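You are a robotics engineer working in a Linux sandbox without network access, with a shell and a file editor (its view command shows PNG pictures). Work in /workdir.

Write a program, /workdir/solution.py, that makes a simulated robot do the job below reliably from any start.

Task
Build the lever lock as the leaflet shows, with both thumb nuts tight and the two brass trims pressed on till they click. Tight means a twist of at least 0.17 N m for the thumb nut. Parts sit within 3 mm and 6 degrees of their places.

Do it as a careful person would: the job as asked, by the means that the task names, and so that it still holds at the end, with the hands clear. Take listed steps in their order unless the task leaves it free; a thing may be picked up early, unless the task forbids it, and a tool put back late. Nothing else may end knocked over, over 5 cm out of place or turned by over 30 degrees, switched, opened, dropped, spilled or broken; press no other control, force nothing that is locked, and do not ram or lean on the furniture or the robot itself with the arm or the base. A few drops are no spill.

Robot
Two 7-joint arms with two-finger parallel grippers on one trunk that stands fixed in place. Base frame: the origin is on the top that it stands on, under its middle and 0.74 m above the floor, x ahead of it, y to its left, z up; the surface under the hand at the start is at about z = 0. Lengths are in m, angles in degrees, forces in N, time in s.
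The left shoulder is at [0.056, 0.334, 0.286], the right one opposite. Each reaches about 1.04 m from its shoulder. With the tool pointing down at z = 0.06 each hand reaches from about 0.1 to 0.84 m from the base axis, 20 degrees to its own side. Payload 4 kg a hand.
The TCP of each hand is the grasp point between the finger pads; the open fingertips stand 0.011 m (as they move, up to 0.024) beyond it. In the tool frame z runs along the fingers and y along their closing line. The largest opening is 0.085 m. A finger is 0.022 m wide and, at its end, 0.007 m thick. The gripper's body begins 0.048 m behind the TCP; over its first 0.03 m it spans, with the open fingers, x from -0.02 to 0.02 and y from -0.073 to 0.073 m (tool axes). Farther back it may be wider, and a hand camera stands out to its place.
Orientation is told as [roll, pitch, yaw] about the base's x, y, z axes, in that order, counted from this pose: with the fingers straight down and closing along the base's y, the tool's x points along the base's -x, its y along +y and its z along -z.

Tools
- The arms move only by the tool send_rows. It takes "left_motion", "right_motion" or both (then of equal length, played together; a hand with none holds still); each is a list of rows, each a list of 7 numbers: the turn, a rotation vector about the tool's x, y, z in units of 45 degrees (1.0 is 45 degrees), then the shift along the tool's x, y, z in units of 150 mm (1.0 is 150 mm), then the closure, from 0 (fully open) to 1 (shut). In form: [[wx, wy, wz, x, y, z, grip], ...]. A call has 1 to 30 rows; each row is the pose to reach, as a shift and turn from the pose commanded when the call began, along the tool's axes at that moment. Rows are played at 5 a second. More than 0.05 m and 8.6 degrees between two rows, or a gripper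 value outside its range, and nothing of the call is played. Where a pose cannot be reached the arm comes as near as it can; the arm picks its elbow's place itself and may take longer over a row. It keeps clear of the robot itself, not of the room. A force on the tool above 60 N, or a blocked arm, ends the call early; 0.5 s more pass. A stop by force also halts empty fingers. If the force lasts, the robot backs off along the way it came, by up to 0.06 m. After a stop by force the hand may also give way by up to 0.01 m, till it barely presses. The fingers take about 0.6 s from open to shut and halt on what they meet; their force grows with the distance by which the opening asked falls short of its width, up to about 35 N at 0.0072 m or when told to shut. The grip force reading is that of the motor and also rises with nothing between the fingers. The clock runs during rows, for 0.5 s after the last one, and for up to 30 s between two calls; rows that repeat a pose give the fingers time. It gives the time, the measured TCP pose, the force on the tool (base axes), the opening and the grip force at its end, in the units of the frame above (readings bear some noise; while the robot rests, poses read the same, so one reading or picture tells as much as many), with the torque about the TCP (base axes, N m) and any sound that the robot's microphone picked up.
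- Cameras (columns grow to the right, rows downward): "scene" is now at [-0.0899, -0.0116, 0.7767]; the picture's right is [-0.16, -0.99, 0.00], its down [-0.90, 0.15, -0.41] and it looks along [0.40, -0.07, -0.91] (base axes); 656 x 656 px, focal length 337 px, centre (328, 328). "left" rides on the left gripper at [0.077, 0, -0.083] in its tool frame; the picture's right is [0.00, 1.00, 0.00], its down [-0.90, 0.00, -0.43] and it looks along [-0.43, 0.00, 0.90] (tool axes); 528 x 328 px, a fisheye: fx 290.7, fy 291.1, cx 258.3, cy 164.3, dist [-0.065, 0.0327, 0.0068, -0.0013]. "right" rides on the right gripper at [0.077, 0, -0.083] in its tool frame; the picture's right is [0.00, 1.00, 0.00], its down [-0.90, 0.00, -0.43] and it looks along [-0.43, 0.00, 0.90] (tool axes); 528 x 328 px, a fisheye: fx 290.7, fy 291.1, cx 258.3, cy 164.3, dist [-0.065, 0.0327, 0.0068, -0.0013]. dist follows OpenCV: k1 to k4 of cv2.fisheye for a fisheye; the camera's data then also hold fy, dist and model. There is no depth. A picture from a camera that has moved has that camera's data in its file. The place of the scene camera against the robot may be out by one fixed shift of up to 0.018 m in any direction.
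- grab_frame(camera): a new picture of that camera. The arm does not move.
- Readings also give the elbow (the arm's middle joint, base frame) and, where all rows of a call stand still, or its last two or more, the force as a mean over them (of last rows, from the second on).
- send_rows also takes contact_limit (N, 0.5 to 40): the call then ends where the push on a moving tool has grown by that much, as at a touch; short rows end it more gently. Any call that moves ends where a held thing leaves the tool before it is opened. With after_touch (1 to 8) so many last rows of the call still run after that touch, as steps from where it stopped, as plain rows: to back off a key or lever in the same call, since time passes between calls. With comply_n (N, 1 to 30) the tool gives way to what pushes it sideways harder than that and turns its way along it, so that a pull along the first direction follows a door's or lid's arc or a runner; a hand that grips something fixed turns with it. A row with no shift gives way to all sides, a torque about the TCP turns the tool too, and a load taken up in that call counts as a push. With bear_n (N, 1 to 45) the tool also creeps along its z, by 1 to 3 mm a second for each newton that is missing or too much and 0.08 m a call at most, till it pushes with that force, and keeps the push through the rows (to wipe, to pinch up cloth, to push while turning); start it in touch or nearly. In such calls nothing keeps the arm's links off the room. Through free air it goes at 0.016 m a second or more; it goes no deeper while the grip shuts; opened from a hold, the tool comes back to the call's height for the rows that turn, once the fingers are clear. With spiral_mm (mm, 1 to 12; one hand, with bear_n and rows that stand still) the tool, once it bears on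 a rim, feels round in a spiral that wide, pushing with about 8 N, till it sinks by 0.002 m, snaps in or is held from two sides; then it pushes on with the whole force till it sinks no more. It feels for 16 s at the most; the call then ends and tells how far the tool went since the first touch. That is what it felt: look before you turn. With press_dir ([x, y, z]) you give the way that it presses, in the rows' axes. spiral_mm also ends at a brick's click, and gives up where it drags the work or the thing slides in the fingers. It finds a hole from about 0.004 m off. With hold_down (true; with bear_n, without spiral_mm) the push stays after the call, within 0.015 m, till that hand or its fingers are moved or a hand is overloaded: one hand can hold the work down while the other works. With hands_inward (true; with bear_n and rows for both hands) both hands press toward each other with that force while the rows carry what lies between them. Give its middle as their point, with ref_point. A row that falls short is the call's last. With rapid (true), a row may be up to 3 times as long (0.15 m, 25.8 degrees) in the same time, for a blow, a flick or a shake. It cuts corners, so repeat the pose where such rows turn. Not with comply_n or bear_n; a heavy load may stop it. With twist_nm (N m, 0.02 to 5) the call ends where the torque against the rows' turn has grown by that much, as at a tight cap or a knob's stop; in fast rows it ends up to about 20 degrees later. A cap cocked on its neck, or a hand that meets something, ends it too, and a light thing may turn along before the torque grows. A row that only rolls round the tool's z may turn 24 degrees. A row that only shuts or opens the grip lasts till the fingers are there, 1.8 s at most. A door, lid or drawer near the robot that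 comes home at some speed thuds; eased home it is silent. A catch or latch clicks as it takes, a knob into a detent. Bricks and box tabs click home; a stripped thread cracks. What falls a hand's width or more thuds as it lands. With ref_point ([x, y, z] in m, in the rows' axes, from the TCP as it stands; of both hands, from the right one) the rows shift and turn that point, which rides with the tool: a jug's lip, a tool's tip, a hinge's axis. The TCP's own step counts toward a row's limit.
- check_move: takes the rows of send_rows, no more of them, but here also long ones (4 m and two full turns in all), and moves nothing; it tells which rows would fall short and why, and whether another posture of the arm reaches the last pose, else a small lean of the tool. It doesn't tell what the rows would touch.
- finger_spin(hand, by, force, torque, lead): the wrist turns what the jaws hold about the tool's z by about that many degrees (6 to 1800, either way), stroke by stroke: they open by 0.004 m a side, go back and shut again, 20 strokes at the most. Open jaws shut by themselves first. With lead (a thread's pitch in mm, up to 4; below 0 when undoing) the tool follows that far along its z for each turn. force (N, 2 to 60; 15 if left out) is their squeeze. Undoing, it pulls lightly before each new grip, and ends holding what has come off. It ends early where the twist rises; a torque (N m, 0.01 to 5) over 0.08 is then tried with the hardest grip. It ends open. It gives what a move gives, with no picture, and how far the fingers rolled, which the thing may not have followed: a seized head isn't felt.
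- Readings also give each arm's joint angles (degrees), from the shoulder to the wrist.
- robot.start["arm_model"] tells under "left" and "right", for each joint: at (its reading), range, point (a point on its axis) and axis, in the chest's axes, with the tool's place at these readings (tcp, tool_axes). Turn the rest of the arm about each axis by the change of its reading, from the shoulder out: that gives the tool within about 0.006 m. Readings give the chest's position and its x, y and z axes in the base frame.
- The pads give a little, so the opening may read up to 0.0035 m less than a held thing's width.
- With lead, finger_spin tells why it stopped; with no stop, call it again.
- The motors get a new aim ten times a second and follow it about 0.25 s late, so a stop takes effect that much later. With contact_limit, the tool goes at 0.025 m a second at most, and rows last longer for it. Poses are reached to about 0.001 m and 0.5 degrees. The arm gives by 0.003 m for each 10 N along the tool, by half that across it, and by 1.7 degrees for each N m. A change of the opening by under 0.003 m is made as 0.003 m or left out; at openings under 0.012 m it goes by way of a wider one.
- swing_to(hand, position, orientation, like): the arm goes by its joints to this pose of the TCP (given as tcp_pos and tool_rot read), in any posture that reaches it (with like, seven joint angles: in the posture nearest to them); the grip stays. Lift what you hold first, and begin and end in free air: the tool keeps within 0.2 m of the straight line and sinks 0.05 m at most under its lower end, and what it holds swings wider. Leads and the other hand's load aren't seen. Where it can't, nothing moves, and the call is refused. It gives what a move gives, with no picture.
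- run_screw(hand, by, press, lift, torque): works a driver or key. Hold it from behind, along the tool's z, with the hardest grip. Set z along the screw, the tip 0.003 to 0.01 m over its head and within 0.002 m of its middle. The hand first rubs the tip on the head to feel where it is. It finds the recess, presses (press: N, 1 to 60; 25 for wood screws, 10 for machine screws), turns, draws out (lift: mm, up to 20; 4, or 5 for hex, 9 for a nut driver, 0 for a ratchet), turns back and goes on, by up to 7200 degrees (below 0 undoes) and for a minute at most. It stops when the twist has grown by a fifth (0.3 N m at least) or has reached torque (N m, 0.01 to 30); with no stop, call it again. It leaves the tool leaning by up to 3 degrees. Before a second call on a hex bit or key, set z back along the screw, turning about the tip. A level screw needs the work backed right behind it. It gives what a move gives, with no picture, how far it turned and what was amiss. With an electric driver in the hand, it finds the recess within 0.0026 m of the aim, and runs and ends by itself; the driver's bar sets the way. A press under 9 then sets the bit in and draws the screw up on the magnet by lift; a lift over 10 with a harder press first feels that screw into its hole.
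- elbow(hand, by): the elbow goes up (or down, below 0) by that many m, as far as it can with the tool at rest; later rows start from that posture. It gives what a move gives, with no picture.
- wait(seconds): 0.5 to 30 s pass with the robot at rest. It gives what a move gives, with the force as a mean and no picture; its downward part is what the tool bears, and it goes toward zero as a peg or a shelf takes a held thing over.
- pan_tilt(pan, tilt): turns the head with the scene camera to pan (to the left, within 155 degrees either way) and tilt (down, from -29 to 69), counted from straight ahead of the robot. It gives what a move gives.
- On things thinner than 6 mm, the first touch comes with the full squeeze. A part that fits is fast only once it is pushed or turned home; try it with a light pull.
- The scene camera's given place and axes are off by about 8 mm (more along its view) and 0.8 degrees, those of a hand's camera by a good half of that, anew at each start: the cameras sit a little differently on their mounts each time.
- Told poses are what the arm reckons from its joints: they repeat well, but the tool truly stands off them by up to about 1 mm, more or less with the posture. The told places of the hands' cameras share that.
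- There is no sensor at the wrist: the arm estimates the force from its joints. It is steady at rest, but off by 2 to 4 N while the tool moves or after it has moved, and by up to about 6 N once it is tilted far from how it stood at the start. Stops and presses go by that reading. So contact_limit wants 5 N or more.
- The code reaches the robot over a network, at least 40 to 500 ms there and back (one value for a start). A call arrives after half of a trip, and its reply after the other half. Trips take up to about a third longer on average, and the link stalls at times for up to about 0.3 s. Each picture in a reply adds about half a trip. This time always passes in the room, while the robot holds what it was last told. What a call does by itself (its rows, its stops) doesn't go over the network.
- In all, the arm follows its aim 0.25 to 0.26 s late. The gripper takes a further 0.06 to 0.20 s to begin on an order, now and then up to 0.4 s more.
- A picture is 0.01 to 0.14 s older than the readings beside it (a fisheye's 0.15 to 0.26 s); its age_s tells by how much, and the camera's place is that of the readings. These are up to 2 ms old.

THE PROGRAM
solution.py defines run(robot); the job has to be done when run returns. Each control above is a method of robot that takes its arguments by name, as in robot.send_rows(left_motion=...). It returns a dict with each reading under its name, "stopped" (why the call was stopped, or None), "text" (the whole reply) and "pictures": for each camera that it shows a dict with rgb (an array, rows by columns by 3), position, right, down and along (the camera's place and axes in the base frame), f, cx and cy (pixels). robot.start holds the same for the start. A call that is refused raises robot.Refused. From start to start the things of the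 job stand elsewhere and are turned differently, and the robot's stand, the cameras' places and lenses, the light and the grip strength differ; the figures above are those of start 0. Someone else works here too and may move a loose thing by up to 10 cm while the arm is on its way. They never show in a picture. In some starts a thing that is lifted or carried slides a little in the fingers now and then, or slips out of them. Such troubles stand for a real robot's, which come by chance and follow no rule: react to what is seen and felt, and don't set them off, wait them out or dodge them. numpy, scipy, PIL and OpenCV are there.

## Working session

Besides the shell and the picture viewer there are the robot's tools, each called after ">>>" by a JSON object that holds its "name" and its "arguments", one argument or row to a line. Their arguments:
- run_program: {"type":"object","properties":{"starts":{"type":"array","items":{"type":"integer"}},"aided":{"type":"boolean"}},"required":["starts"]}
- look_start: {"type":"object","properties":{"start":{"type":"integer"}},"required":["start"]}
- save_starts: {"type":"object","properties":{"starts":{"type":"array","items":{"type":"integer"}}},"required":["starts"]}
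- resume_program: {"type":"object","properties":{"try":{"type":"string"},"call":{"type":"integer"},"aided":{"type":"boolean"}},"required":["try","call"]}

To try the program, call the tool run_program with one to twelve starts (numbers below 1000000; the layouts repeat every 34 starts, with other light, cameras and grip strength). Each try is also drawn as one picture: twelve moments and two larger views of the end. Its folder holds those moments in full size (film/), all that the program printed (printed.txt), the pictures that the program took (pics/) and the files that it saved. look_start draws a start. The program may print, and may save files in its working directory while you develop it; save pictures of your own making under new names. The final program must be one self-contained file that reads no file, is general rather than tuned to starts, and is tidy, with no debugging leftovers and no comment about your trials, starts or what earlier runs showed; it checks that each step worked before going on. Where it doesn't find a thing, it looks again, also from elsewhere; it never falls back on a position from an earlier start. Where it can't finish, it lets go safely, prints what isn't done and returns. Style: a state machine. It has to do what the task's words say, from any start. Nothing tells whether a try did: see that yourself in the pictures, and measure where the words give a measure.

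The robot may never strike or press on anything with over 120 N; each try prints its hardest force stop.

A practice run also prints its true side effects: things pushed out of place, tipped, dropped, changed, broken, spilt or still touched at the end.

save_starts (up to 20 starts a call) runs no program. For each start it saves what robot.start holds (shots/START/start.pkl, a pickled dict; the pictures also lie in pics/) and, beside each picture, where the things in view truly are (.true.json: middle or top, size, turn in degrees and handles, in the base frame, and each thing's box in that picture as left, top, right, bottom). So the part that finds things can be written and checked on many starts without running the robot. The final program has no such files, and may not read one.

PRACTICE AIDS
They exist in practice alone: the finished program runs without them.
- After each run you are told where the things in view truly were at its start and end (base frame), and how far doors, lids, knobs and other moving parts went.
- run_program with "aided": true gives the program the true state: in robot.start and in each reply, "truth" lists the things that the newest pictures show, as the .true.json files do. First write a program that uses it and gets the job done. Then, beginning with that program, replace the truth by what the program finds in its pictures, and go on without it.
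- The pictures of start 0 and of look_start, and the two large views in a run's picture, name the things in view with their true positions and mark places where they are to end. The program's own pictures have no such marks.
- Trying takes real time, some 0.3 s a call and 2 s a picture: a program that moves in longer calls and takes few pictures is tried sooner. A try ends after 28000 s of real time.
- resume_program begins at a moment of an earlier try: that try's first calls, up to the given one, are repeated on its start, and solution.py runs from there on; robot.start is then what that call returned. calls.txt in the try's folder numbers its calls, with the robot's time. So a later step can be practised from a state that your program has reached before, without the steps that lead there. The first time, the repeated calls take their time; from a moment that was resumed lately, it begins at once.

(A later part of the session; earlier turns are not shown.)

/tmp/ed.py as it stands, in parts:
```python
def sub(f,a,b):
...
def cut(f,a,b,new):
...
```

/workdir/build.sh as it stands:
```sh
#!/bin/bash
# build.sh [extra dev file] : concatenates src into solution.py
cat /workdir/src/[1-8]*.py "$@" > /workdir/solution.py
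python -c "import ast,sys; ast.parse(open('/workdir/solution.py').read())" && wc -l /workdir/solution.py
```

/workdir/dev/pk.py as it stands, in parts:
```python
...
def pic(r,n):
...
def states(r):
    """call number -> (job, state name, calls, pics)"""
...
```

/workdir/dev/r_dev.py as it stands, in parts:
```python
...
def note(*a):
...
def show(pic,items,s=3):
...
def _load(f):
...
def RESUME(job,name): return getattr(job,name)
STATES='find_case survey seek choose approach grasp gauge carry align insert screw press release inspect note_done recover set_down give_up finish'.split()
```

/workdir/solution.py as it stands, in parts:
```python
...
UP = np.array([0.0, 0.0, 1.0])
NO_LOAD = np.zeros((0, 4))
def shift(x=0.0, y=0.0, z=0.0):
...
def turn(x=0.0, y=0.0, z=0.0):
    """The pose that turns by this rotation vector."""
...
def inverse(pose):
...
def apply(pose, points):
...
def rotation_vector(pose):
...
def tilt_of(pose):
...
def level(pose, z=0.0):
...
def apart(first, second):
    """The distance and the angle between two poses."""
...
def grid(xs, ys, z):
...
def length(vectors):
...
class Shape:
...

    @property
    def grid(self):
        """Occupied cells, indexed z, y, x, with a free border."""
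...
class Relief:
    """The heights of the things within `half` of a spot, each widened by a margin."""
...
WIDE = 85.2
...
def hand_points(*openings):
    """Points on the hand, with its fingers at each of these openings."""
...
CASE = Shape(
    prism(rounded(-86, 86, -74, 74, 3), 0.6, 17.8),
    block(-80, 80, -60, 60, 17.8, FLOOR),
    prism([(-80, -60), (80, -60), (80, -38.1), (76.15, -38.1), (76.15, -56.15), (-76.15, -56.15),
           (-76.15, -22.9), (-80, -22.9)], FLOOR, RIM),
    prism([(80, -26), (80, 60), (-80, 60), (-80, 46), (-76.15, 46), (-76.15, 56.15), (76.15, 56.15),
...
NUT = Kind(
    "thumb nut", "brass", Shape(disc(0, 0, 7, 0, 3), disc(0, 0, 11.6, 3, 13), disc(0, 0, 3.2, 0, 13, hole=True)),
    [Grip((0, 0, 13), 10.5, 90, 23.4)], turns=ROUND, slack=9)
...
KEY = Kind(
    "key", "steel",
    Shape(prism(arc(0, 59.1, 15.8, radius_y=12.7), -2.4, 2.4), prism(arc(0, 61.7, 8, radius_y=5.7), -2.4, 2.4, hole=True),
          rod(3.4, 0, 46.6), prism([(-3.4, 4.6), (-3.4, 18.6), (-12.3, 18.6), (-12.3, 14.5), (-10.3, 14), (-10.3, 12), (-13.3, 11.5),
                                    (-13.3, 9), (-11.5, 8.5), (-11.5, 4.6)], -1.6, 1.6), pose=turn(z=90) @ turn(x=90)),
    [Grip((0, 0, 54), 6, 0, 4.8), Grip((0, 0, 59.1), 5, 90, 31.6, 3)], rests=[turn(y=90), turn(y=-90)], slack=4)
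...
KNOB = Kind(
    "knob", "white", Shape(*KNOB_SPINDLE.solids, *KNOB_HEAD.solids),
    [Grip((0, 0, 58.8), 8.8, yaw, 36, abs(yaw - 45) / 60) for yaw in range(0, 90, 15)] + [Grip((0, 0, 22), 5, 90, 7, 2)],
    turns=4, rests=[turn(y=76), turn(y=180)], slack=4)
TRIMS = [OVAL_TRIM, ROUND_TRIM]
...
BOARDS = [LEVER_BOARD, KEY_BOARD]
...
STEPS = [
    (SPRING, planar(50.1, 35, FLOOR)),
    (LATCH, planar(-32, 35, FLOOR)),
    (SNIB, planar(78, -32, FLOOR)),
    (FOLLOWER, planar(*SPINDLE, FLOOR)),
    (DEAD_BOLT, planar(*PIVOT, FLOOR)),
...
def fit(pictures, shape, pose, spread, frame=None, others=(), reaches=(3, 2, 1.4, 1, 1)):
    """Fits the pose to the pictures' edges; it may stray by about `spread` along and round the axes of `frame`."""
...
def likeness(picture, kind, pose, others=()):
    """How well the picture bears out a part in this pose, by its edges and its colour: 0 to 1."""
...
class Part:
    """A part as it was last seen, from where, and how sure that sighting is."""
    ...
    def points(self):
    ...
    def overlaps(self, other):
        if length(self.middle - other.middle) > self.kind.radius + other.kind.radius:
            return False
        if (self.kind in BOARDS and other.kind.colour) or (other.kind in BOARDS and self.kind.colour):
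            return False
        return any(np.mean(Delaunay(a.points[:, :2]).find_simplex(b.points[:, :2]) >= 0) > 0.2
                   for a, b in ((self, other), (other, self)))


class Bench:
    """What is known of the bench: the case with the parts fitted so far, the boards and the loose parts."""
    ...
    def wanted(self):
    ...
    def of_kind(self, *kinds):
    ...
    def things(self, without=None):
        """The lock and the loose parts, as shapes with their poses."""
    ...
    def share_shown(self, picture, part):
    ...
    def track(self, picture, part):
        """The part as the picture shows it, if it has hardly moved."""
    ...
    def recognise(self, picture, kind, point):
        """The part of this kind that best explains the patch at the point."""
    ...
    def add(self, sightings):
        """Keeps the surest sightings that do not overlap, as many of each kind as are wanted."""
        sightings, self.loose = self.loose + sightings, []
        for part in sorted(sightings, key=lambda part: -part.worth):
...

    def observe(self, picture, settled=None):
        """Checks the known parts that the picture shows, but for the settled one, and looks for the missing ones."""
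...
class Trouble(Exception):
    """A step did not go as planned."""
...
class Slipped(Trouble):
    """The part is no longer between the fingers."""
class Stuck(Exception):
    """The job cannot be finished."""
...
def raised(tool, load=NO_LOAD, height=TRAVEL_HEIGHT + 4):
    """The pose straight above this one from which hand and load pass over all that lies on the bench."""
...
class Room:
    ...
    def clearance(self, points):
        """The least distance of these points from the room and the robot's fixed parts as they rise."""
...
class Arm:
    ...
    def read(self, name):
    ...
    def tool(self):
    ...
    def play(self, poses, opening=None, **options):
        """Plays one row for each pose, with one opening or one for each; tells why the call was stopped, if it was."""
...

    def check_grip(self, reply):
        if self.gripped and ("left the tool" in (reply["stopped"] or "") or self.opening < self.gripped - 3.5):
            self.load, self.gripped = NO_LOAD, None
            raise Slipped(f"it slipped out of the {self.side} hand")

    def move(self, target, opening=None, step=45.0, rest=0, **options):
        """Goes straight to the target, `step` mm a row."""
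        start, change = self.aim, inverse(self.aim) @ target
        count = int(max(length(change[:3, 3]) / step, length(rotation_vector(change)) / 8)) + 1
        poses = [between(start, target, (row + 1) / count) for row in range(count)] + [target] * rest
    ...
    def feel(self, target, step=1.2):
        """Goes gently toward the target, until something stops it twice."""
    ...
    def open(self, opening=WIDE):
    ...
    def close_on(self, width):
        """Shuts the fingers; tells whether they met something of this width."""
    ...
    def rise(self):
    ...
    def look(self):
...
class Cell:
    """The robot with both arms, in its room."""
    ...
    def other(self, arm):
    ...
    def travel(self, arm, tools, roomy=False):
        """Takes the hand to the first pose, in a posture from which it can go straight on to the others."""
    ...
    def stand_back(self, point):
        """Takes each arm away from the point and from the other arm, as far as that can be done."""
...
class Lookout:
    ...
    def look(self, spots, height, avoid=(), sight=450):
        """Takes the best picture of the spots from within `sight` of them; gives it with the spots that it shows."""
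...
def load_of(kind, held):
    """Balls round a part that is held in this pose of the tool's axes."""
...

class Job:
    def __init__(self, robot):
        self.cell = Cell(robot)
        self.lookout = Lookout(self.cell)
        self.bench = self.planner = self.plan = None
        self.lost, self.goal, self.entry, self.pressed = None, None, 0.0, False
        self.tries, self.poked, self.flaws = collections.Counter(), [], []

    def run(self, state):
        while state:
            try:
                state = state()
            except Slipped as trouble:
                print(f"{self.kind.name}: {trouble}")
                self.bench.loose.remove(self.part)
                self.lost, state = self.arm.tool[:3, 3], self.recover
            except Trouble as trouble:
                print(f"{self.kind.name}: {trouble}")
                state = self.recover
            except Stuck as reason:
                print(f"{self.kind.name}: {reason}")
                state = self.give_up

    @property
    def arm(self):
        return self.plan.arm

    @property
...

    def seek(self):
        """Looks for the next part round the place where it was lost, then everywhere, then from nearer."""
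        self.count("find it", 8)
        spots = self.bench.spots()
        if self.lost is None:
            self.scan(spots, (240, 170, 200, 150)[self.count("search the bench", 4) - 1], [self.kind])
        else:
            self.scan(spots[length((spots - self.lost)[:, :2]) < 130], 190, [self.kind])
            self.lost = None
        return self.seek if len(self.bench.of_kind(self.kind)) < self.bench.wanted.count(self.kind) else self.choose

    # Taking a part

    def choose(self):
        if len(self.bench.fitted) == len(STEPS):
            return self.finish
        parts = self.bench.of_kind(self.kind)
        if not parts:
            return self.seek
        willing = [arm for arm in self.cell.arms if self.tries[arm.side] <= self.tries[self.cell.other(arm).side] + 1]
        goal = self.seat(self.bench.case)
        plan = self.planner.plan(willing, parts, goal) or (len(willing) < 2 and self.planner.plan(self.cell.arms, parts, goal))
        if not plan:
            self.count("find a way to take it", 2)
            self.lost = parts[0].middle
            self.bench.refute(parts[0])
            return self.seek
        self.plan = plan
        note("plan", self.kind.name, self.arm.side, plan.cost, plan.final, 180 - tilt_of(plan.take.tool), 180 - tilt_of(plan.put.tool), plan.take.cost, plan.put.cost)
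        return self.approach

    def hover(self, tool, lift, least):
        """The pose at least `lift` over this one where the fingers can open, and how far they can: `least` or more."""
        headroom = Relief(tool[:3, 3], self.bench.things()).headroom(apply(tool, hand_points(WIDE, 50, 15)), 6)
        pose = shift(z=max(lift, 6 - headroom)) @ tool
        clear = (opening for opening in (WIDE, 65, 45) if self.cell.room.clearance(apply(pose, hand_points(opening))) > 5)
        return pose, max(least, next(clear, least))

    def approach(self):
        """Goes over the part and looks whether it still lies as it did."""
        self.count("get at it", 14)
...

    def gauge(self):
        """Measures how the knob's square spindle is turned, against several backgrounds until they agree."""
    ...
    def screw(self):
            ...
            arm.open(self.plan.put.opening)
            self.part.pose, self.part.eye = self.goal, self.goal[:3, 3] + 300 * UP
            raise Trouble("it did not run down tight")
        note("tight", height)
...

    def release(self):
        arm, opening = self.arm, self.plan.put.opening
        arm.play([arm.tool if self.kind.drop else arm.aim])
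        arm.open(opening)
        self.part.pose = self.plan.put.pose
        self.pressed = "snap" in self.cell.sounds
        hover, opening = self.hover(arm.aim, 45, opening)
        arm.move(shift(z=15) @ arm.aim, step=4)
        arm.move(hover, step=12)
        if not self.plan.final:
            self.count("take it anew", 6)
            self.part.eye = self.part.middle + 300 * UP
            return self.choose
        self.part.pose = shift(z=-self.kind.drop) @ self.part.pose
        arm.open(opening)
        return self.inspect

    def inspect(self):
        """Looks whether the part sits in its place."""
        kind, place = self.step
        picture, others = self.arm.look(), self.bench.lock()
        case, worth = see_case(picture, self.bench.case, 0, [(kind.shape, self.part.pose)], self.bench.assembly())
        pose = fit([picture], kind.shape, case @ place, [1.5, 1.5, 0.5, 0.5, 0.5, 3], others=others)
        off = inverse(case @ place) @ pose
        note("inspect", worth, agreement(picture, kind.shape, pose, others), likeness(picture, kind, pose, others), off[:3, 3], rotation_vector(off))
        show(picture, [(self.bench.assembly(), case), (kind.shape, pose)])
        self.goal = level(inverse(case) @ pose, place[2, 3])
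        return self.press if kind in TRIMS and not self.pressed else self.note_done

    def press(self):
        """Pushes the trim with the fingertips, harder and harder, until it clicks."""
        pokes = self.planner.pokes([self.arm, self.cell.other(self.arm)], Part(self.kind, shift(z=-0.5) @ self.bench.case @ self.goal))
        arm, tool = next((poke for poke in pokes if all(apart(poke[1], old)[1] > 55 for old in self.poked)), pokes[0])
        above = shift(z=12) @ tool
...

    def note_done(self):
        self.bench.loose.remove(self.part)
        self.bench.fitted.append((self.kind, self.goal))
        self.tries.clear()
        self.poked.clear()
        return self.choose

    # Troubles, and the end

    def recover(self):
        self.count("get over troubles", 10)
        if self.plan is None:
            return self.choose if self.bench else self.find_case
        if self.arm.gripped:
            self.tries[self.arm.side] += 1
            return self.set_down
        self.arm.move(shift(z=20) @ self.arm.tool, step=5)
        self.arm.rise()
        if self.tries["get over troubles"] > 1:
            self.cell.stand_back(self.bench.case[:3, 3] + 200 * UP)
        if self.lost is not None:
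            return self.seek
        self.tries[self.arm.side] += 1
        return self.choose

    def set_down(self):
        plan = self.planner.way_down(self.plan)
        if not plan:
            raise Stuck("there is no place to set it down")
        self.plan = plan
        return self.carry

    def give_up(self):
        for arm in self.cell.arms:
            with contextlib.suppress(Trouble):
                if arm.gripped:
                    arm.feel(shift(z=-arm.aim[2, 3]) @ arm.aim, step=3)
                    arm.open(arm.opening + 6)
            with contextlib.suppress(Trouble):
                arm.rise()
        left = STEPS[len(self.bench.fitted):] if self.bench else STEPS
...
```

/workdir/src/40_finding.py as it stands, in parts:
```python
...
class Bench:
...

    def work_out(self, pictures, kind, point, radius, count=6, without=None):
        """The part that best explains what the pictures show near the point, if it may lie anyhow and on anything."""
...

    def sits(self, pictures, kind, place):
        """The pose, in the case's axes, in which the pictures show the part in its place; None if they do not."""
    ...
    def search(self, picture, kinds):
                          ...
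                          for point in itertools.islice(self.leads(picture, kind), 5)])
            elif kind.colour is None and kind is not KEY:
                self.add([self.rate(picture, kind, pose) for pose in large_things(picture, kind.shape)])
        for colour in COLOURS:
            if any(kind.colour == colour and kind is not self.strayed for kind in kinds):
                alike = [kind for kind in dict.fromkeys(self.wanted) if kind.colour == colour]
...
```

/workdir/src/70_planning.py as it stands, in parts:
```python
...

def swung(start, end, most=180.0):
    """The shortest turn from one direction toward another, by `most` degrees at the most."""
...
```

```bash
cd /workdir && grep -h "close look" runs/026_*/log.txt | awk '{for(i=1;i<=NF;i++) if($i=="look"){print $(i+1)}}' | sort -n | head -40 | tr '\n' ' '; echo; grep -h " align " runs/026_*/log.txt | awk '{for(i=1;i<=NF;i++) if($i=="held"){print $(i+1)}}' | sort -n | head -40 | tr '\n' ' '; echo; grep -h -B3 -A12 "left the tool" runs/026_start143/text.txt | cut -c1-200 | head -40; cat dev/t_moves.py; cat dev/fake.py
```

```text
0.00 0.03 0.03 0.15 0.31 0.34 0.37 0.38 0.38 0.38 0.39 0.40 0.40 0.41 0.41 0.41 0.42 0.43 0.43 0.43 0.44 0.45 0.52 0.53 0.54 0.54 0.55 0.56 0.57 0.57 0.57 0.57 0.58 0.59 0.61 0.61 0.62 0.62 0.62 0.62 
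0.48 0.50 0.52 0.53 0.54 0.54 0.54 0.55 0.55 0.56 0.56 0.56 0.56 0.56 0.57 0.57 0.57 0.60 0.60 0.61 0.61 0.62 0.62 0.63 0.63 0.65 0.65 0.65 0.65 0.66 0.66 0.66 0.66 0.67 0.67 0.67 0.67 0.67 0.68 0.68 
chest position: [0.0001, 0.0001, 0.2859]
chest axes: [[1.0, 0.0, 0.0], [0.0, 1.0, 0.0], [0.0, 0.0, 1.0]]
head pan, tilt: [36.7, 53.3]
stopped (left hand): the held thing left the tool; the commanded pose is now the measured one
#126 send_rows {}
time_s: 298.5
left_tcp_pos: [0.4043, 0.5618, 0.0803]
left_tool_rot: [-1.2, -2.5, 136.1]
left_ft_force: [-1.9, -0.8, 1.6]
left_wrist_torque: [0.02, -0.18, -0.13]
left_width: 0.0
left_gripper_force: 40.6
left_joint angles: [-32.2, 32.2, -0.1, 111.2, 4.7, 36.1, 72.3]
left_elbow: [0.2468, 0.4541, 0.642]
right_tcp_pos: [0.4884, -0.067, 0.24]
right_tool_rot: [-0.1, 15.0, -59.9]
--
chest position: [0.0001, 0.0001, 0.2859]
chest axes: [[1.0, 0.0, 0.0], [0.0, 1.0, 0.0], [0.0, 0.0, 1.0]]
head pan, tilt: [36.7, 53.3]
stopped (left hand): the held thing left the tool; the commanded pose is now the measured one
#388 send_rows {}
time_s: 749.8
left_tcp_pos: [0.3541, 0.5508, 0.0808]
left_tool_rot: [1.0, -8.2, -1.6]
left_ft_force: [-2.1, -2.0, 1.9]
left_wrist_torque: [0.27, -0.13, -0.12]
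left_width: 0.0
left_gripper_force: 45.4
left_joint angles: [-25.5, 26.5, 20.6, 126.7, -34.3, 25.7, -104.2]
left_elbow: [0.229, 0.4168, 0.6611]
right_tcp_pos: [0.4797, -0.3273, 0.34]
right_tool_rot: [-0.1, 0.1, -76.5]
# blind offline run of all motions (fake robot, true poses)
exec(open('/workdir/dev/fake.py').read())
src=open('/workdir/dev/t_plan.py').read(); exec(src[src.index('KINDS='):src.index("if __name__")])
Arm.picture=lambda s,f: Picture(f,s.side,s.tool,s.opening)
class F(Fake):
    def grab_frame(s,camera): return s.r
_c=Cell.call
def call(self,name,**k):
    r=dict(getattr(self.robot,name)(**k)); r.setdefault('text',''); r['stopped']=None; self.reading=r; return r
Cell.call=call
LOG=[]
def note(*a): LOG.append(' '.join(map(str,a)))
def blind(k,rng,looks=True):
    _,b=setup(k); rob=F(k); cell=Cell(rob); cell.room=b.room; job=Job.__new__(Job); job.cell=cell; job.bench=b; job.planner=Planner(b)
    job.lookout=Lookout(cell); job.tries=collections.Counter(); job.lost=None; out=[]; t0=time.time(); hops=[]
    for K,G in STEPS:
        parts=b.of_kind(K)
        try:
          for _ in range(3 if parts else 0):
            LOG.clear(); st='look'
            if looks:
                sp=b.spots(); c=sp[rng.integers(len(sp))]
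                try: job.lookout.look(sp[length(sp-c)<130],rng.choice([130,190,240]),sight=400)
                except NoWay as e: out.append(f'look {apply(inverse(b.case),c).round()} {e}')
            job.choose(); pl=job.plan; arm=job.arm; st='approach'
            hover,op=job.hover(pl.take.tool,45,pl.take.opening)
            cell.travel(arm,[raised(hover),hover,pl.take.tool]); arm.move(pl.take.tool,step=25)
            arm.load=load_of(K,pl.held); arm.move(shift(z=20)@arm.aim); st='carry'; n=len(rob.log)
            job.carry(); hops.append(len(rob.log)-n)
            if 'high carry' in LOG: out.append(f'{K.name}: high')
            arm.move(pl.put.tool,step=25); arm.load=NO_LOAD; arm.move(shift(z=45)@arm.aim)
            pl.part.pose=pl.put.pose
            if pl.final: break
        except (Trouble,Stuck) as e:
            out.append(f'{K.name}: {st} {e}')
            for a in cell.arms: a.load=NO_LOAD
        if parts: b.loose.remove(job.part if job.part in b.loose else parts[0])
        b.fitted.append((K,G))
    print(k,'%.0fs'%(time.time()-t0),'hops',np.mean(hops).round(1),max(hops),'|',' | '.join(out),flush=True)
if __name__=='__main__':
  for k in (list(map(int,sys.argv[1:])) if sys.argv[1] not in 'ab' else range('ab'.index(sys.argv[1]),34,2)):
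    blind(k,np.random.default_rng(k))
# kinematic stand-in for the robot, for testing planners offline
exec(open('/workdir/dev/tools.py').read())
class Fake:
    class Refused(Exception): pass
    def __init__(s,k):
        s.start=pickle.load(open(f'/workdir/shots/{k}/start.pkl','rb')); s.r=dict(s.start); s.t=0; s.log=[]
        s.L={h:Limb(s.start['arm_model'][h],np.array(s.start['chest position'])) for h in ('left','right')}
    def set(s,h,q):
        T=s.L[h].frames(q)[2]; s.r=dict(s.r); s.r[h+'_joint angles']=q; s.r[h+'_tcp_pos']=T[:3,3]/1000
        s.r[h+'_tool_rot']=Rotation.from_matrix((T@DOWN)[:3,:3]).as_euler('xyz',degrees=True); return s.r
    def swing_to(s,hand,position,orientation,like):
        d=np.abs(np.array(like)-s.r[hand+'_joint angles']).max(); s.t+=d/20+0.5; s.log.append((hand[0],round(d)))
        return s.set(hand,np.array(like))
    def send_rows(s,**k):
        for h in ('left','right'):
            if h+'_motion' in k:
                q=np.array(s.r[h+'_joint angles']); T=s.L[h].frames(q)[2]
                for row in k[h+'_motion']:
                    q=s.L[h].solve(q,T@shift(*np.array(row[3:6])*150)@turn(*np.array(row[:3])*45)); s.t+=0.2
                s.set(h,q)
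        s.t+=0.5
        return s.r
    def grab_frame(s,camera): return s.r
CASES=pickle.load(open('/workdir/dev/cases.pkl','rb'))
time.sleep=lambda t:None
```

```bash
cd /workdir && for f in runs/026_*/log.txt; do awk -v f=$f '/ plan /{n=$4" "$5} /close look/{ if ($5<0.56) print f, n, $0}' $f; done | cut -c10-130; cat dev/pk.py dev/ed.py; sed -n 1,40p dev/t_ex.py
```

```text
start136/log.txt clear plate 429 830s close look 0.54 [1.43 -0.68 0.00] [-0.00 0.00 0.15]
start136/log.txt clear plate 439 850s close look 0.44 [-6.07 0.57 0.00] [-0.00 -0.00 0.38]
start136/log.txt clear plate 459 890s close look 0.40 [-6.50 1.15 0.00] [-0.00 -0.00 -0.03]
start136/log.txt clear plate 465 900s close look 0.43 [-2.89 -1.84 0.00] [-0.00 0.00 0.00]
start136/log.txt clear plate 485 940s close look 0.38 [-6.63 0.71 0.00] [-0.00 -0.00 0.01]
start136/log.txt clear plate 491 950s close look 0.43 [-3.08 -1.47 0.00] [-0.00 0.00 0.39]
start136/log.txt clear plate 512 991s close look 0.37 [-6.71 0.67 -0.00] [-0.00 -0.00 0.07]
start136/log.txt clear plate 518 1001s close look 0.41 [-2.42 -1.36 0.00] [-0.00 0.00 0.18]
start137/log.txt spring right 19 121s close look 0.39 [14.28 -7.97 0.00] [0.00 0.00 -27.16]
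start137/log.txt spring right 67 370s close look 0.40 [8.00 -4.88 -0.00] [-0.00 0.00 -35.11]
start138/log.txt sleeve left 342 621s close look 0.03 [-7.14 -3.57 -0.00] [-0.00 0.00 8.04]
start139/log.txt follower left 114 260s close look 0.55 [0.41 0.92 0.00] [0.00 -0.00 -0.56]
start141/log.txt clear plate 381 633s close look 0.15 [-3.99 -3.71 0.00] [0.00 -0.00 -3.28]
start143/log.txt follower left 116 280s close look 0.52 [0.30 0.23 0.00] [0.00 0.00 -3.83]
start143/log.txt follower left 133 312s close look 0.53 [-0.24 -0.42 0.00] [0.00 -0.00 0.08]
start143/log.txt key left 1023 2099s close look 0.00 [408.02 -137.54 8.00] [0.00 -0.00 -46.74]
start143/log.txt key left 1050 2153s close look 0.41 [0.41 -0.44 -0.00] [0.00 0.00 0.42]
start143/log.txt key left 1056 2161s close look 0.42 [-0.18 -0.27 0.00] [0.00 -0.00 0.42]
start143/log.txt key left 1062 2170s close look 0.38 [-0.63 -0.42 0.00] [0.00 -0.00 -0.21]
start143/log.txt key left 1068 2178s close look 0.34 [-0.58 0.05 -0.00] [-0.00 -0.00 -0.11]
start143/log.txt key left 1074 2186s close look 0.41 [-0.27 -0.52 0.00] [0.00 -0.00 1.03]
start143/log.txt key left 1080 2194s close look 0.38 [-0.79 0.15 -0.00] [-0.00 -0.00 -0.44]
start143/log.txt key left 1086 2202s close look 0.43 [-0.24 -0.50 0.00] [0.00 -0.00 1.11]
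start143/log.txt key right 1097 2226s close look 0.31 [-0.27 0.09 -0.00] [0.00 -0.00 -0.65]
start145/log.txt follower left 122 293s close look 0.45 [0.58 1.21 -0.00] [-0.00 0.00 0.36]
start145/log.txt round trim 586 1347s close look 0.03 [-3.30 -5.18 -0.00] [0.00 0.00 -4.00]
start152/log.txt snib left 98 238s close look 0.54 [0.52 -0.25 0.00] [-0.00 -0.00 0.87]
"""tools + loaders for the harness' pickles"""
exec(open('/workdir/dev/tools.py').read())
_n,_s=note,show
exec(open('/workdir/dev/r_dev.py').read())
note,show=_n,_s
_G['robot']=object()
def rundir(r): return sorted(glob.glob(f'/workdir/runs/{r}*'))[-1]
def pic(r,n):
    f=glob.glob(f'{rundir(r)}/p{n:03d}_*.pkl')[0]; p=_load(f); p.name=os.path.basename(f)[:-4]; return p
def states(r):
    """call number -> (job, state name, calls, pics)"""
    out=[]
    for f in glob.glob(f'{rundir(r)}/st/*.pkl'): out.append((float(f[:-4].split('_')[-1]),f))
    return [f for _,f in sorted(out)]
def state_at(r,t):
    return _load(min(states(r),key=lambda f:abs(float(f[:-4].split('_')[-1])-t)))
def raw(p,s=2,box=None):
    return overlay(p,[],s=s,box=box or [0,0,528,328])

def sub(f,a,b):
    f='/workdir/src/'+[g for g in __import__('os').listdir('/workdir/src') if g.startswith(str(f))][0]
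    s=open(f).read(); assert s.count(a)==1,(f,a,s.count(a)); open(f,'w').write(s.replace(a,b))
def cut(f,a,b,new):
    "replaces from the start of a up to (not including) b"
    f='/workdir/src/'+[g for g in __import__('os').listdir('/workdir/src') if g.startswith(str(f))][0]
    s=open(f).read(); assert s.count(a)==1,(f,a,s.count(a)); i=s.index(a); j=s.index(b,i+1) if b else len(s); open(f,'w').write(s[:i]+new+s[j:])
exec(open('/workdir/dev/pk.py').read())
ims=[]; rng=np.random.default_rng(0)
for k in map(int,sys.argv[1:]):
  for f in sorted(glob.glob(f'/workdir/runs/023_start{k}/drop*.pkl')):
    d=_load(f); t=d['true']; K=d['kind']; b=d['bench']
    if len(d['pics'])<3: continue
    for q in b.loose: q.strayed=False; q.views=[]
    b.loose=[q for q in b.loose if q.kind is not K or K in (NUT,SLEEVE)]
    P=d['pics'][1:3]; b.strayed=K; t0=time.time(); old=list(b.loose)
    b.search(d['pics'][0],[K]); new=[q for q in b.loose if q not in old]; t1=time.time()
    c=np.array(t['centre'])*1000 if t else new[0].middle if new else None
    print(k,f[-6:-4],K.name,'search %.1fs'%(t1-t0),[(round(q.worth,2),(q.middle-c).round().tolist(),round(tilt_of(q.pose))) for q in new],end=' ')
    if c is None: print(); continue
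    q=b.work_out(P,K,c+rng.normal(0,4,3),15); T=q.pose
    print('| %.1fs'%(time.time()-t1),'%.2f'%q.worth,'err',(q.middle-c).round(1),'tilt',t and t['tilt'],round(tilt_of(T)),flush=True)
    for p in P[:1]:
      q=p.project(c).astype(int); p.name=f'{k} {f[-6:-4]} {K.name}'
      ims.append(overlay(p,[(K.shape,T)],s=1.4,box=[q[0]-80,q[1]-70,q[0]+80,q[1]+70],others=[(CASE,b.case)]))
tile(ims,f'v/a{k}.png',8)
```

```bash
cd /workdir && cat > /tmp/e1.py <<'EOF'
exec(open('/workdir/dev/ed.py').read())
# ---- finding
sub(40,'''        if length(self.middle - other.middle) > self.kind.radius + other.kind.radius:
            return False
        if (self.kind in BOARDS) != (other.kind in BOARDS) or self.strayed or other.strayed:
            return False
''','''        gap = length(self.middle - other.middle)
        if self.strayed or other.strayed:
            return self.kind is other.kind and gap < self.kind.radius
        if gap > self.kind.radius + other.kind.radius or (self.kind in BOARDS) != (other.kind in BOARDS):
            return False
''')
sub(40,'''    def sits(self, pictures, kind, place):''','''    def identify(self, pictures, part):
        """The part as these close pictures show it: as it was thought to lie, or anyhow near there or at a lead."""
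        kind, lock = part.kind, self.lock()
        pose = fit(pictures, kind.shape, part.pose, [2, 2, 0, 0, 0, 4], shift(*part.middle), lock)
        worth = np.mean([likeness(picture, kind, pose, lock) for picture in pictures])
        found = [Part(kind, pose, worth, pictures[-1].eye, strayed=True)]
        for point in spaced([part.middle, *itertools.islice(self.leads(pictures[0], kind), 4)], 25):
            found.append(self.work_out(pictures, kind, point, 22, without=part))
            if max(sighting.worth for sighting in found) > 0.6:
                break
        note("identify", np.array([sighting.worth for sighting in found]))
        return max(found, key=lambda sighting: sighting.worth)

    def sits(self, pictures, kind, place):''')
sub(40,'''            elif kind.colour is None and kind is not KEY:''','''            if kind.colour is None and kind is not KEY:''')
sub(40,'''            if any(kind.colour == colour and kind is not self.strayed for kind in kinds):''','''            if any(kind.colour == colour for kind in kinds):''')
cut(40,'''        sightings, self.loose = self.loose + sightings, []''','''    def observe(''','''        for part in sightings:
            part.strayed = part.kind is self.strayed
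        sightings, self.loose = self.loose + sightings, []
        for part in sorted(sightings, key=lambda part: -part.worth):
            room = self.wanted.count(part.kind) > len(self.of_kind(part.kind))
            refuted = sum((old.kind, old.strayed) == (part.kind, part.strayed) and length(old.middle - part.middle) < 15
                          for old in self.refuted)
            if room and part.worth > self.DOUBTFUL + 0.25 * refuted and not any(map(part.overlaps, self.loose)):
                self.loose.append(part)

    def replace(self, part, *parts):
        self.loose = [*parts, *(other for other in self.loose if other is not part)]

    def refute(self, part):
        """Forgets a part that is not where it was thought to be."""
        self.replace(part)
        self.refuted.append(part)

''')
# ---- planning
sub(70,'''def swung(start''','''def backed(tool, distance):
    return shift(*way_out(tool) * distance) @ tool


def swung(start''')
# ---- arm
cut(60,'''    def check_grip(''','''    def move(''','''    def check_grip(self, reply):
        if self.gripped and ("left the tool" in (reply["stopped"] or "") or self.opening < 2):
            self.load, self.gripped = NO_LOAD, None
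            raise Slipped(f"it slipped out of the {self.side} hand")
        if self.gripped and self.opening < self.gripped - 3.5:
            self.gripped = self.opening
            raise Trouble(f"it has turned in the {self.side} hand")

''')
# ---- job
cut(80,'''class Job:''','''    @property
    def step(self):''','''class Job:
    # How far round the place where a part was lost each search goes, and from what height.
    SEARCHES = (130, 190), (200, 160), (np.inf, 240), (90, 130), (np.inf, 170), (np.inf, 200)

    def __init__(self, robot):
        self.cell = Cell(robot)
        self.lookout = Lookout(self.cell)
        self.bench = self.planner = self.plan = self.part = self.lost = self.goal = None
        self.entry, self.placed, self.pressed = 0.0, False, False
        self.tries, self.poked, self.flaws = collections.Counter(), [], []

    def run(self, state):
        while state:
            try:
                state = state()
            except Trouble as trouble:
                print(f"{self.kind.name}: {trouble}")
                state = self.note_slip if isinstance(trouble, Slipped) else self.recover
            except Stuck as reason:
                print(f"{self.kind.name}: {reason}")
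                state = self.pass_over if self.placed else self.give_up

    @property
    def arm(self):
        return self.plan.arm

''')
cut(80,'''    def seek(self):''','''    def gauge(self):''','''    def seek(self):
        """Looks for the next part round the place where it was lost and all over the bench, in turn."""
        attempt = self.count("find it", len(self.SEARCHES))
        spots, (radius, height) = self.bench.spots(), self.SEARCHES[attempt - 1]
        if attempt > 1:
            self.bench.strayed = self.kind
        if self.lost is not None:
            self.scan(spots[length((spots - self.lost)[:, :2]) < radius], height, [self.kind])
        elif radius == np.inf:
            self.scan(spots, height, [self.kind])
        return self.seek if len(self.bench.of_kind(self.kind)) < self.bench.wanted.count(self.kind) else self.choose

    def lose(self, point):
        self.lost, self.tries["find it"] = point, 0

    def doubt(self, pose):
        """Notes that the part may lie anyhow near this pose."""
        self.bench.replace(self.part, Part(self.kind, pose, Bench.DOUBTFUL + 0.01, strayed=True))
        self.bench.strayed = self.kind
        self.lose(apply(pose, self.kind.middle))
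        return self.choose

    def miss(self, pictures):
        """Forgets the part, which is not where it was thought to be, and looks for it elsewhere in these pictures."""
        self.bench.refute(self.part)
        for picture in pictures:
            self.bench.observe(picture)
        return self.seek

    def examine(self):
        """Looks from two sides at a part that has strayed, to learn how it lies."""
        self.count("make out how it lies", 16)
        part, (kind, place), pictures = self.part, self.step, []
        spots = np.r_[part.points[::len(part.points) // 24 + 1], part.middle + grid((-25, 0, 25), (-25, 0, 25), 5)]
        with contextlib.suppress(NoWay):
            for _ in range(2):
                eyes = [picture.eye for picture in pictures]
                pictures.append(self.lookout.look(spots, 130, eyes, 290, self.bench.things(part))[0])
        if not pictures:
            return self.miss(pictures)
        if kind is not NUT and self.astray(part)[0] < 30 and self.settle(self.bench.sits(pictures, kind, place)):
            return self.accept
        found = self.bench.identify(pictures, part)
        note("examined", found.worth, found.middle, found.middle - part.middle, kind.tilt(found.pose), self.astray(found))
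        for picture in pictures: show(picture, [(kind.shape, found.pose)])
        if found.worth < 0.45:
            return self.miss(pictures)
        found.worth, found.views = max(found.worth, Bench.SURE + 0.01), pictures
        self.bench.replace(part, found)
        self.part, self.lost = found, found.middle
        if kind is not NUT and np.all(self.astray(found) < (2.2, 4.5)) and self.settle(place):
            return self.accept
        self.placed &= np.all(self.astray(found) < (6, 15))
        self.bench.observe(pictures[-1], found)
        return self.choose

    def astray(self, part):
        """By what distance and angle the part is off its place in the lock."""
        place, middle = self.bench.case @ self.step[1], shift(*part.kind.middle)
        return min((apart(part.pose @ twin @ middle, place @ middle) for twin in part.kind.twins), key=lambda off: off[1])

    # Taking a part

    def choose(self):
        if len(self.bench.fitted) == len(STEPS):
            return self.finish
        parts = self.bench.of_kind(self.kind)
        parts = [part for part in parts if part.strayed][:1] or parts
        if not parts:
            return self.seek
        self.part = parts[0]
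        if self.part.strayed and not self.part.views:
            return self.examine
        willing = [arm for arm in self.cell.arms if self.tries[arm.side] <= self.tries[self.cell.other(arm).side] + 1]
        goal = self.seat(self.bench.case)
        plan = self.planner.plan(willing, parts, goal) or (len(willing) < 2 and self.planner.plan(self.cell.arms, parts, goal))
        if not plan:
            self.count("find a way to take it", 3)
            return self.doubt(self.part.pose)
        self.plan, self.part = plan, plan.part
        note("plan", self.kind.name, self.arm.side, plan.cost, plan.final, 180 - tilt_of(plan.take.tool), 180 - tilt_of(plan.put.tool), plan.take.cost, plan.put.cost, plan.width, self.kind.tilt(plan.put.pose))
        return self.approach

    def hover(self, tool, distance, least):
        """The pose this far back from the given one, raised till the fingers can open, and how far they can: `least` or more."""
        pose = backed(tool, distance)
        headroom = Relief(pose[:3, 3], self.bench.things()).headroom(apply(pose, hand_points(WIDE, 50, 15)), 6)
        pose = shift(z=max(0, 6 - headroom)) @ pose
        clear = (opening for opening in (WIDE, 65, 45) if self.cell.room.clearance(apply(pose, hand_points(opening))) > 5)
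        return pose, max(least, next(clear, least))

    def approach(self):
        """Goes over the part and looks whether it still lies as it did."""
        self.count("get at it", 16)
        arm, part, take = self.arm, self.part, self.plan.take
        hover, opening = self.hover(take.tool, 45, take.opening)
        if opening < arm.asked_opening:
            arm.open(opening)
        self.cell.travel(arm, [raised(hover), hover, take.tool])
        arm.move(hover, opening, step=25, rest=1)
        picture, known = arm.look(), len(part.views) > 1 or part.strayed
        if self.bench.share_shown(picture, part) < 0.35:
            note("hidden", self.bench.share_shown(picture, part))
            return self.grasp if part.views else self.doubt(part.pose)
        now = self.bench.confirm(picture, part) if known else self.bench.measure(picture, part)
        note("close look", now.worth, (inverse(part.pose) @ now.pose)[:3, 3], rotation_vector(inverse(part.pose) @ now.pose), len(part.views))
        if part.strayed: show(picture, [(part.kind.shape, now.pose)])
        if now.worth < 0.27:
            self.lose(part.middle)
            return self.miss([picture])
        if known:
            self.plan = self.plan._replace(take=take._replace(tool=now.pose @ inverse(part.pose) @ take.tool))
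            part.pose = now.pose
            return self.grasp
        if now.worth < 0.46:
            return self.doubt(now.pose)
        part.pose, part.worth, part.eye, part.views = now.pose, max(now.worth, Bench.SURE + 0.01), now.eye, now.views
        self.bench.observe(picture, part)
        again = self.planner.stand(self.plan, part.pose)
        if again and again.cost < take.cost + 1 and np.all(apart(again.tool, take.tool) < (15, 25)):
            self.plan = self.plan._replace(take=again)
            return self.grasp
        state = self.choose()
        if state == self.approach and self.part is part and self.arm is arm:
            if np.all(apart(self.plan.take.tool, take.tool) < (15, 25)):
                return self.grasp
        return state

    def grasp(self):
        arm, take, width = self.arm, self.plan.take, self.plan.width
        arm.move(self.hover(take.tool, 30, take.opening)[0], take.opening, step=15, rest=2)
        fingers = apply(take.tool, hand_points(take.opening))
        depth = -Relief(take.tool[:3, 3], self.bench.things()).headroom(fingers, 12)
        arm.move(backed(take.tool, min(max(depth, 0) + 8, length((arm.aim - take.tool)[:3, 3]))), step=6)
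        arm.feel(take.tool, step=2)
        off = (inverse(arm.tool) @ take.tool)[:3, 3]
        note("down", off, take.opening, arm.opening)
        blocked = arm.tool[2, 3] - take.tool[2, 3] > 2.5
        if blocked or not arm.close_on(width):
            note("closed", arm.opening, width)
            arm.open(take.opening)
            self.planner.failed.append(take.tool)
            self.doubt(self.part.pose)
            raise Trouble("the fingers met something beside it" if blocked else "the fingers did not close on it")
        note("closed", arm.opening, width, arm.read("ft_force"))
        self.plan = self.plan._replace(held=shift(off[0], 0, off[2]) @ self.plan.held)
        arm.load, arm.gripped, self.placed = load_of(self.kind, self.plan.held), arm.opening, False
        closed = arm.aim
        if self.kind is NUT and self.plan.final and self.astray(self.part)[0] < 9:
            if arm.move(shift(z=10) @ closed, step=2, contact_limit=12):
                arm.move(closed)
                self.goal = level(closed @ self.plan.held, self.seat(self.bench.case)[2, 3])
                return self.screw
        arm.move(shift(z=20) @ closed, step=5)
        return self.gauge if self.kind is KNOB and self.plan.final else self.carry

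''')
sub(80,'''            self.part.pose, self.part.eye = self.goal, self.goal[:3, 3] + 300 * UP
''','''            self.doubt(shift(z=max(height, 0)) @ self.goal)
''')
cut(80,'''    def release(self):''','''    def press(self):''','''    def release(self):
        arm, part, put = self.arm, self.part, self.plan.put
        arm.play([arm.tool if self.kind.drop else arm.aim])
        arm.open(put.opening)
        self.placed, self.pressed = self.plan.final, "snap" in self.cell.sounds
        part.pose, part.eye, part.views = put.pose, put.pose[:3, 3] + 300 * UP, []
        hover, opening = self.hover(arm.aim, 45, put.opening)
        arm.move(backed(arm.aim, 15), step=4)
        arm.move(hover, step=12)
        if self.plan.final:
            part.pose = shift(z=-self.kind.drop) @ put.pose
            arm.open(opening)
            return self.inspect
        self.count("take it anew", 8)
        return self.doubt(put.pose) if part.strayed else self.choose

    def inspect(self):
        """Looks whether the part sits in its place. A nut that came tight and a trim that clicked do."""
        kind, place = self.step
        if self.settle(place if kind is NUT or self.pressed and kind in TRIMS else self.bench.sits([self.arm.look()], kind, place)):
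            return self.accept
        self.count("get it to sit right", 4)
        return self.doubt(self.part.pose)

    def settle(self, place):
        """Notes where in the case the part sits; tells whether it does."""
        self.goal = place
        return place is not None

    def accept(self):
        return self.press if self.kind in TRIMS and not self.pressed else self.note_done

''')
cut(80,'''    def note_done(self):''','''    def give_up(self):''','''    def note_done(self):
        self.bench.fitted.append((self.kind, self.goal))
        self.bench.replace(self.part)
        self.bench.strayed, self.lost, self.placed, self.pressed = None, None, False, False
        self.bench.add([])
        for notes in self.tries, self.poked, self.planner.failed:
            notes.clear()
        return self.choose

    # Troubles, and the end

    def note_slip(self):
        pose = self.arm.tool @ self.plan.held
        fall = Relief(pose[:3, 3], self.bench.things(self.part)).headroom(apply(pose, self.kind.shape.points))
        self.doubt(shift(z=-max(fall, 0)) @ pose)
        self.count("hold it", 8)
        self.back_off()
        return self.choose

    def back_off(self):
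        self.arm.move(backed(self.arm.tool, 20), step=5)
        self.arm.rise()

    def recover(self):
        self.count("get over troubles", 10)
        if self.plan is None:
            return self.choose if self.bench else self.find_case
        self.tries[self.arm.side] += 1
        if self.arm.gripped:
            return self.set_down
        self.back_off()
        if self.tries["get over troubles"] > 1:
            self.cell.stand_back(self.bench.case[:3, 3] + 200 * UP)
        return self.choose

    def set_down(self):
        plan = self.planner.way_down(self.plan)
        if not plan:
            raise Stuck("there is no place to set it down")
        self.plan, self.part.strayed = plan, True
        return self.carry

    def pass_over(self):
        """Goes on with the next step when a part that was let go at its place cannot be seen there or set right."""
        self.flaws.append(f"the {self.kind.name} may not sit right")
        self.goal = self.step[1]
        return self.note_done

''')
sub(40,'''    def work_out(self''','''    def measure(self, picture, part):
        """The part as this close picture shows it, together with the earlier ones if it has not moved since."""
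        now = self.track(picture, part)
        if part.kind.colour:
            now = max(now, self.recognise(picture, part.kind, part.middle), key=lambda sighting: sighting.worth)
        now.views = [picture, *(part.views if np.all(apart(now.pose, part.pose) < (6, 20)) else [])]
        if len(now.views) > 1:
            now.pose = fit(now.views, part.kind.shape, now.pose, [2, 2, 0, 0, 0, 3], shift(*now.middle), [(CASE, self.case)])
        return now

    def confirm(self, picture, part):
        """The part, whose pose is well known, as this picture shows it."""
        pose = fit([picture], part.kind.shape, part.pose, [1.5, 1.5, 0, 0, 0, 2], shift(*part.middle), self.lock())
        return Part(part.kind, pose, likeness(picture, part.kind, pose, self.lock()))

    def work_out(self''')
EOF
python /tmp/e1.py && sed -i "s/^STATES='find_case survey seek choose/STATES='find_case survey seek examine accept note_slip pass_over choose/" dev/r_dev.py && ./build.sh dev/r_dev.py && python -m pyflakes solution.py 2>/dev/null | head; cat dev/tools.py | head -40; cat dev/t_find.py
```

```text
2787 /workdir/solution.py
import sys, os, glob, pickle, time
sys.path.insert(0,'/workdir/dev')
for _f in sorted(glob.glob('/workdir/src/[1-8]*.py')):
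    exec(compile(open(_f).read(),_f,'exec'))
np.set_printoptions(precision=2,suppress=True,linewidth=200)
def load(f,usecam=True):
    p=pickle.load(open(f,'rb'))
    T=np.eye(4); T[:3,:3]=p['R']; T[:3,3]=p['tcp']*1000
    pic=Picture(p,p['hand'],T,p['width']*1000); pic.name=os.path.basename(f)[:-4]
    return pic
def overlay(pic,items,s=4,pad=25,box=None,rot=True,others=()):
    """items: (shape,pose) list -> BGR crop with the model edges drawn"""
    uvs=[]
    for sh,T in items:
        idx,_=pic.visible(sh,T,[o for o in list(items)+list(others) if o[0] is not sh])
        uvs.append(pic.project(apply(T,sh.points[idx])))
    if box is None:
        a=np.concatenate(uvs); c=(a.min(0)+a.max(0))/2 if len(a) else np.array([260,160])
        if np.ndim(pad): h=np.array(pad)
        else: h=(a.max(0)-a.min(0))/2+pad
        box=[*np.round(c-h).astype(int),*(np.round(c-h).astype(int)+np.round(2*h).astype(int))]
    M=np.array([[s,0,-box[0]*s+(s-1)/2],[0,s,-box[1]*s+(s-1)/2]],float)
    im=cv2.warpAffine(np.ascontiguousarray(pic.rgb[:,:,::-1]),M,(int((box[2]-box[0])*s),int((box[3]-box[1])*s)),flags=cv2.INTER_CUBIC)
    for k,uv in enumerate(uvs):
        for q in uv@M[:,:2].T+M[:,2]:
            cv2.circle(im,tuple(np.round(q*16).astype(int)),10,[(0,255,0),(255,0,255),(0,0,255),(255,255,0)][k%4],-1,cv2.LINE_AA,4)
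    if rot: im=cv2.rotate(im,cv2.ROTATE_180)
    cv2.putText(im,getattr(pic,'name',''),(3,14),0,0.5,(0,255,255),1)
    return im
def tile(ims,out,cols=3):
    h=max(i.shape[0] for i in ims); w=max(i.shape[1] for i in ims)
    ims=[cv2.copyMakeBorder(i,0,h-i.shape[0],0,w-i.shape[1],0) for i in ims]
    while len(ims)%cols: ims.append(ims[0]*0)
    cv2.imwrite(out,np.vstack([np.hstack(ims[i:i+cols]) for i in range(0,len(ims),cols)]))
def rectify(pic,T,x0,x1,y0,y1,res=0.1,grid=5):
    u,v=np.meshgrid(np.arange(x0,x1,res),np.arange(y1,y0,-res))
    m=pic.project(apply(T,np.stack([u,v,0*u],-1))).astype(np.float32)
    im=cv2.remap(np.ascontiguousarray(pic.rgb[:,:,::-1]),m[...,0],m[...,1],cv2.INTER_CUBIC)
    if grid:
        for x in range(int(np.ceil(x0/grid)*grid),int(x1)+1,grid):
exec(open('/workdir/dev/tools.py').read())
def bench_of(k,verbose=True):
    pics,C=survey(k); C=fit([pics[2]],CASE,C,[3,3,2,.5,.5,3]); C=planar(*C[:2,3],0,yaw_of(C)); b=Bench(C,room_of(k,C)); t0=time.time(); n=[]
    for p in pics[2:]: b.observe(p); n.append(len(b.missing()))
    out=[f'{k}: {time.time()-t0:.0f}s',n,[(p.kind.name,float(round(p.worth,2))) for p in b.loose if p.worth<0.58]]
    for K in set(b.wanted):
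        if sum(p.kind is K for p in b.loose)<b.wanted.count(K): out.append('MISSING '+K.name)
    for K,T,t in true_poses(k):
        c=[p for p in b.loose if p.kind is K]
        if c:
            p=min(c,key=lambda p:length(p.middle-apply(T,K.middle))); d=length(p.middle-apply(T,K.middle))
            a=min(length(rotation_vector(inverse(p.pose@tw)@T)) for tw in K.twins) if t<20 else abs(tilt_of(p.pose)-t)
            if d>4 or a>(10 if K not in (KNOB,) else 50): out.append(f'BAD {K.name} {d:.0f}mm {a:.0f}deg w{p.worth:.2f}')
    if verbose: print(*out,flush=True)
    pickle.dump(dict(case=C,loose=[(p.kind.name,p.pose,p.worth,p.distance) for p in b.loose]),open(f'/workdir/dev/bench/{k%34}.pkl','wb'))
    return b,pics
if __name__=='__main__':
    for k in (list(map(int,sys.argv[1:])) if sys.argv[1] not in 'ab' else SURVEYS['ab'.index(sys.argv[1])::2]): bench_of(k)
```

```bash
cd /workdir && cat > /tmp/e2.py <<'EOF'
exec(open('/workdir/dev/ed.py').read())
sub(40,"part.views if np.all(apart(now.pose, part.pose) < (6, 20)) else []","part.views if length(now.middle - part.middle) < 6 else []")
sub(80,'''    def accept(self):
''','''    def accept(self):
        self.part.pose = self.bench.case @ self.goal
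''')
EOF
python /tmp/e2.py
cat > dev/t_share.py <<'EOF'
exec(open('/workdir/dev/pk.py').read())
Part.strayed=False; Part.views=[]; Bench.strayed=None
res=collections.defaultdict(list)
for r in sorted(glob.glob('/workdir/runs/026_*')):
    r=os.path.basename(r)
    for f in states(r):
        job,name,calls,n=_load(f)
        if name!='approach': continue
        try: p=pic(r,n+1)
        except IndexError: continue
        if 'approach' not in p.name: continue
        part=job.plan.part; s=job.bench.share_shown(p,part); c=job.bench.confirm(p,job.bench.track(p,part)).worth
        res[part.kind.name].append((round(s,2),round(c,2)))
for k,v in res.items(): print(k,'share',sorted(float(a) for a,_ in v)[:5],'confirm',sorted(float(b) for _,b in v)[:5])
EOF
export OMP_NUM_THREADS=1; (python dev/t_find.py a > /tmp/fa.txt 2>&1; python dev/t_find.py b > /tmp/fb.txt 2>&1) & timeout 550 python dev/t_share.py; wait; cat /tmp/fa.txt /tmp/fb.txt | cut -c1-220
```

```text
key barrel share [1.0, 1.0, 1.0] confirm [0.75, 0.76, 0.86]
spring share [0.24, 0.3, 1.0, 1.0, 1.0] confirm [-0.1, 0.07, 0.62, 0.66, 0.69]
Still running in the background as job /tmp/bash_jobs.1000/d06246d4ada4 (pid 5179).
```

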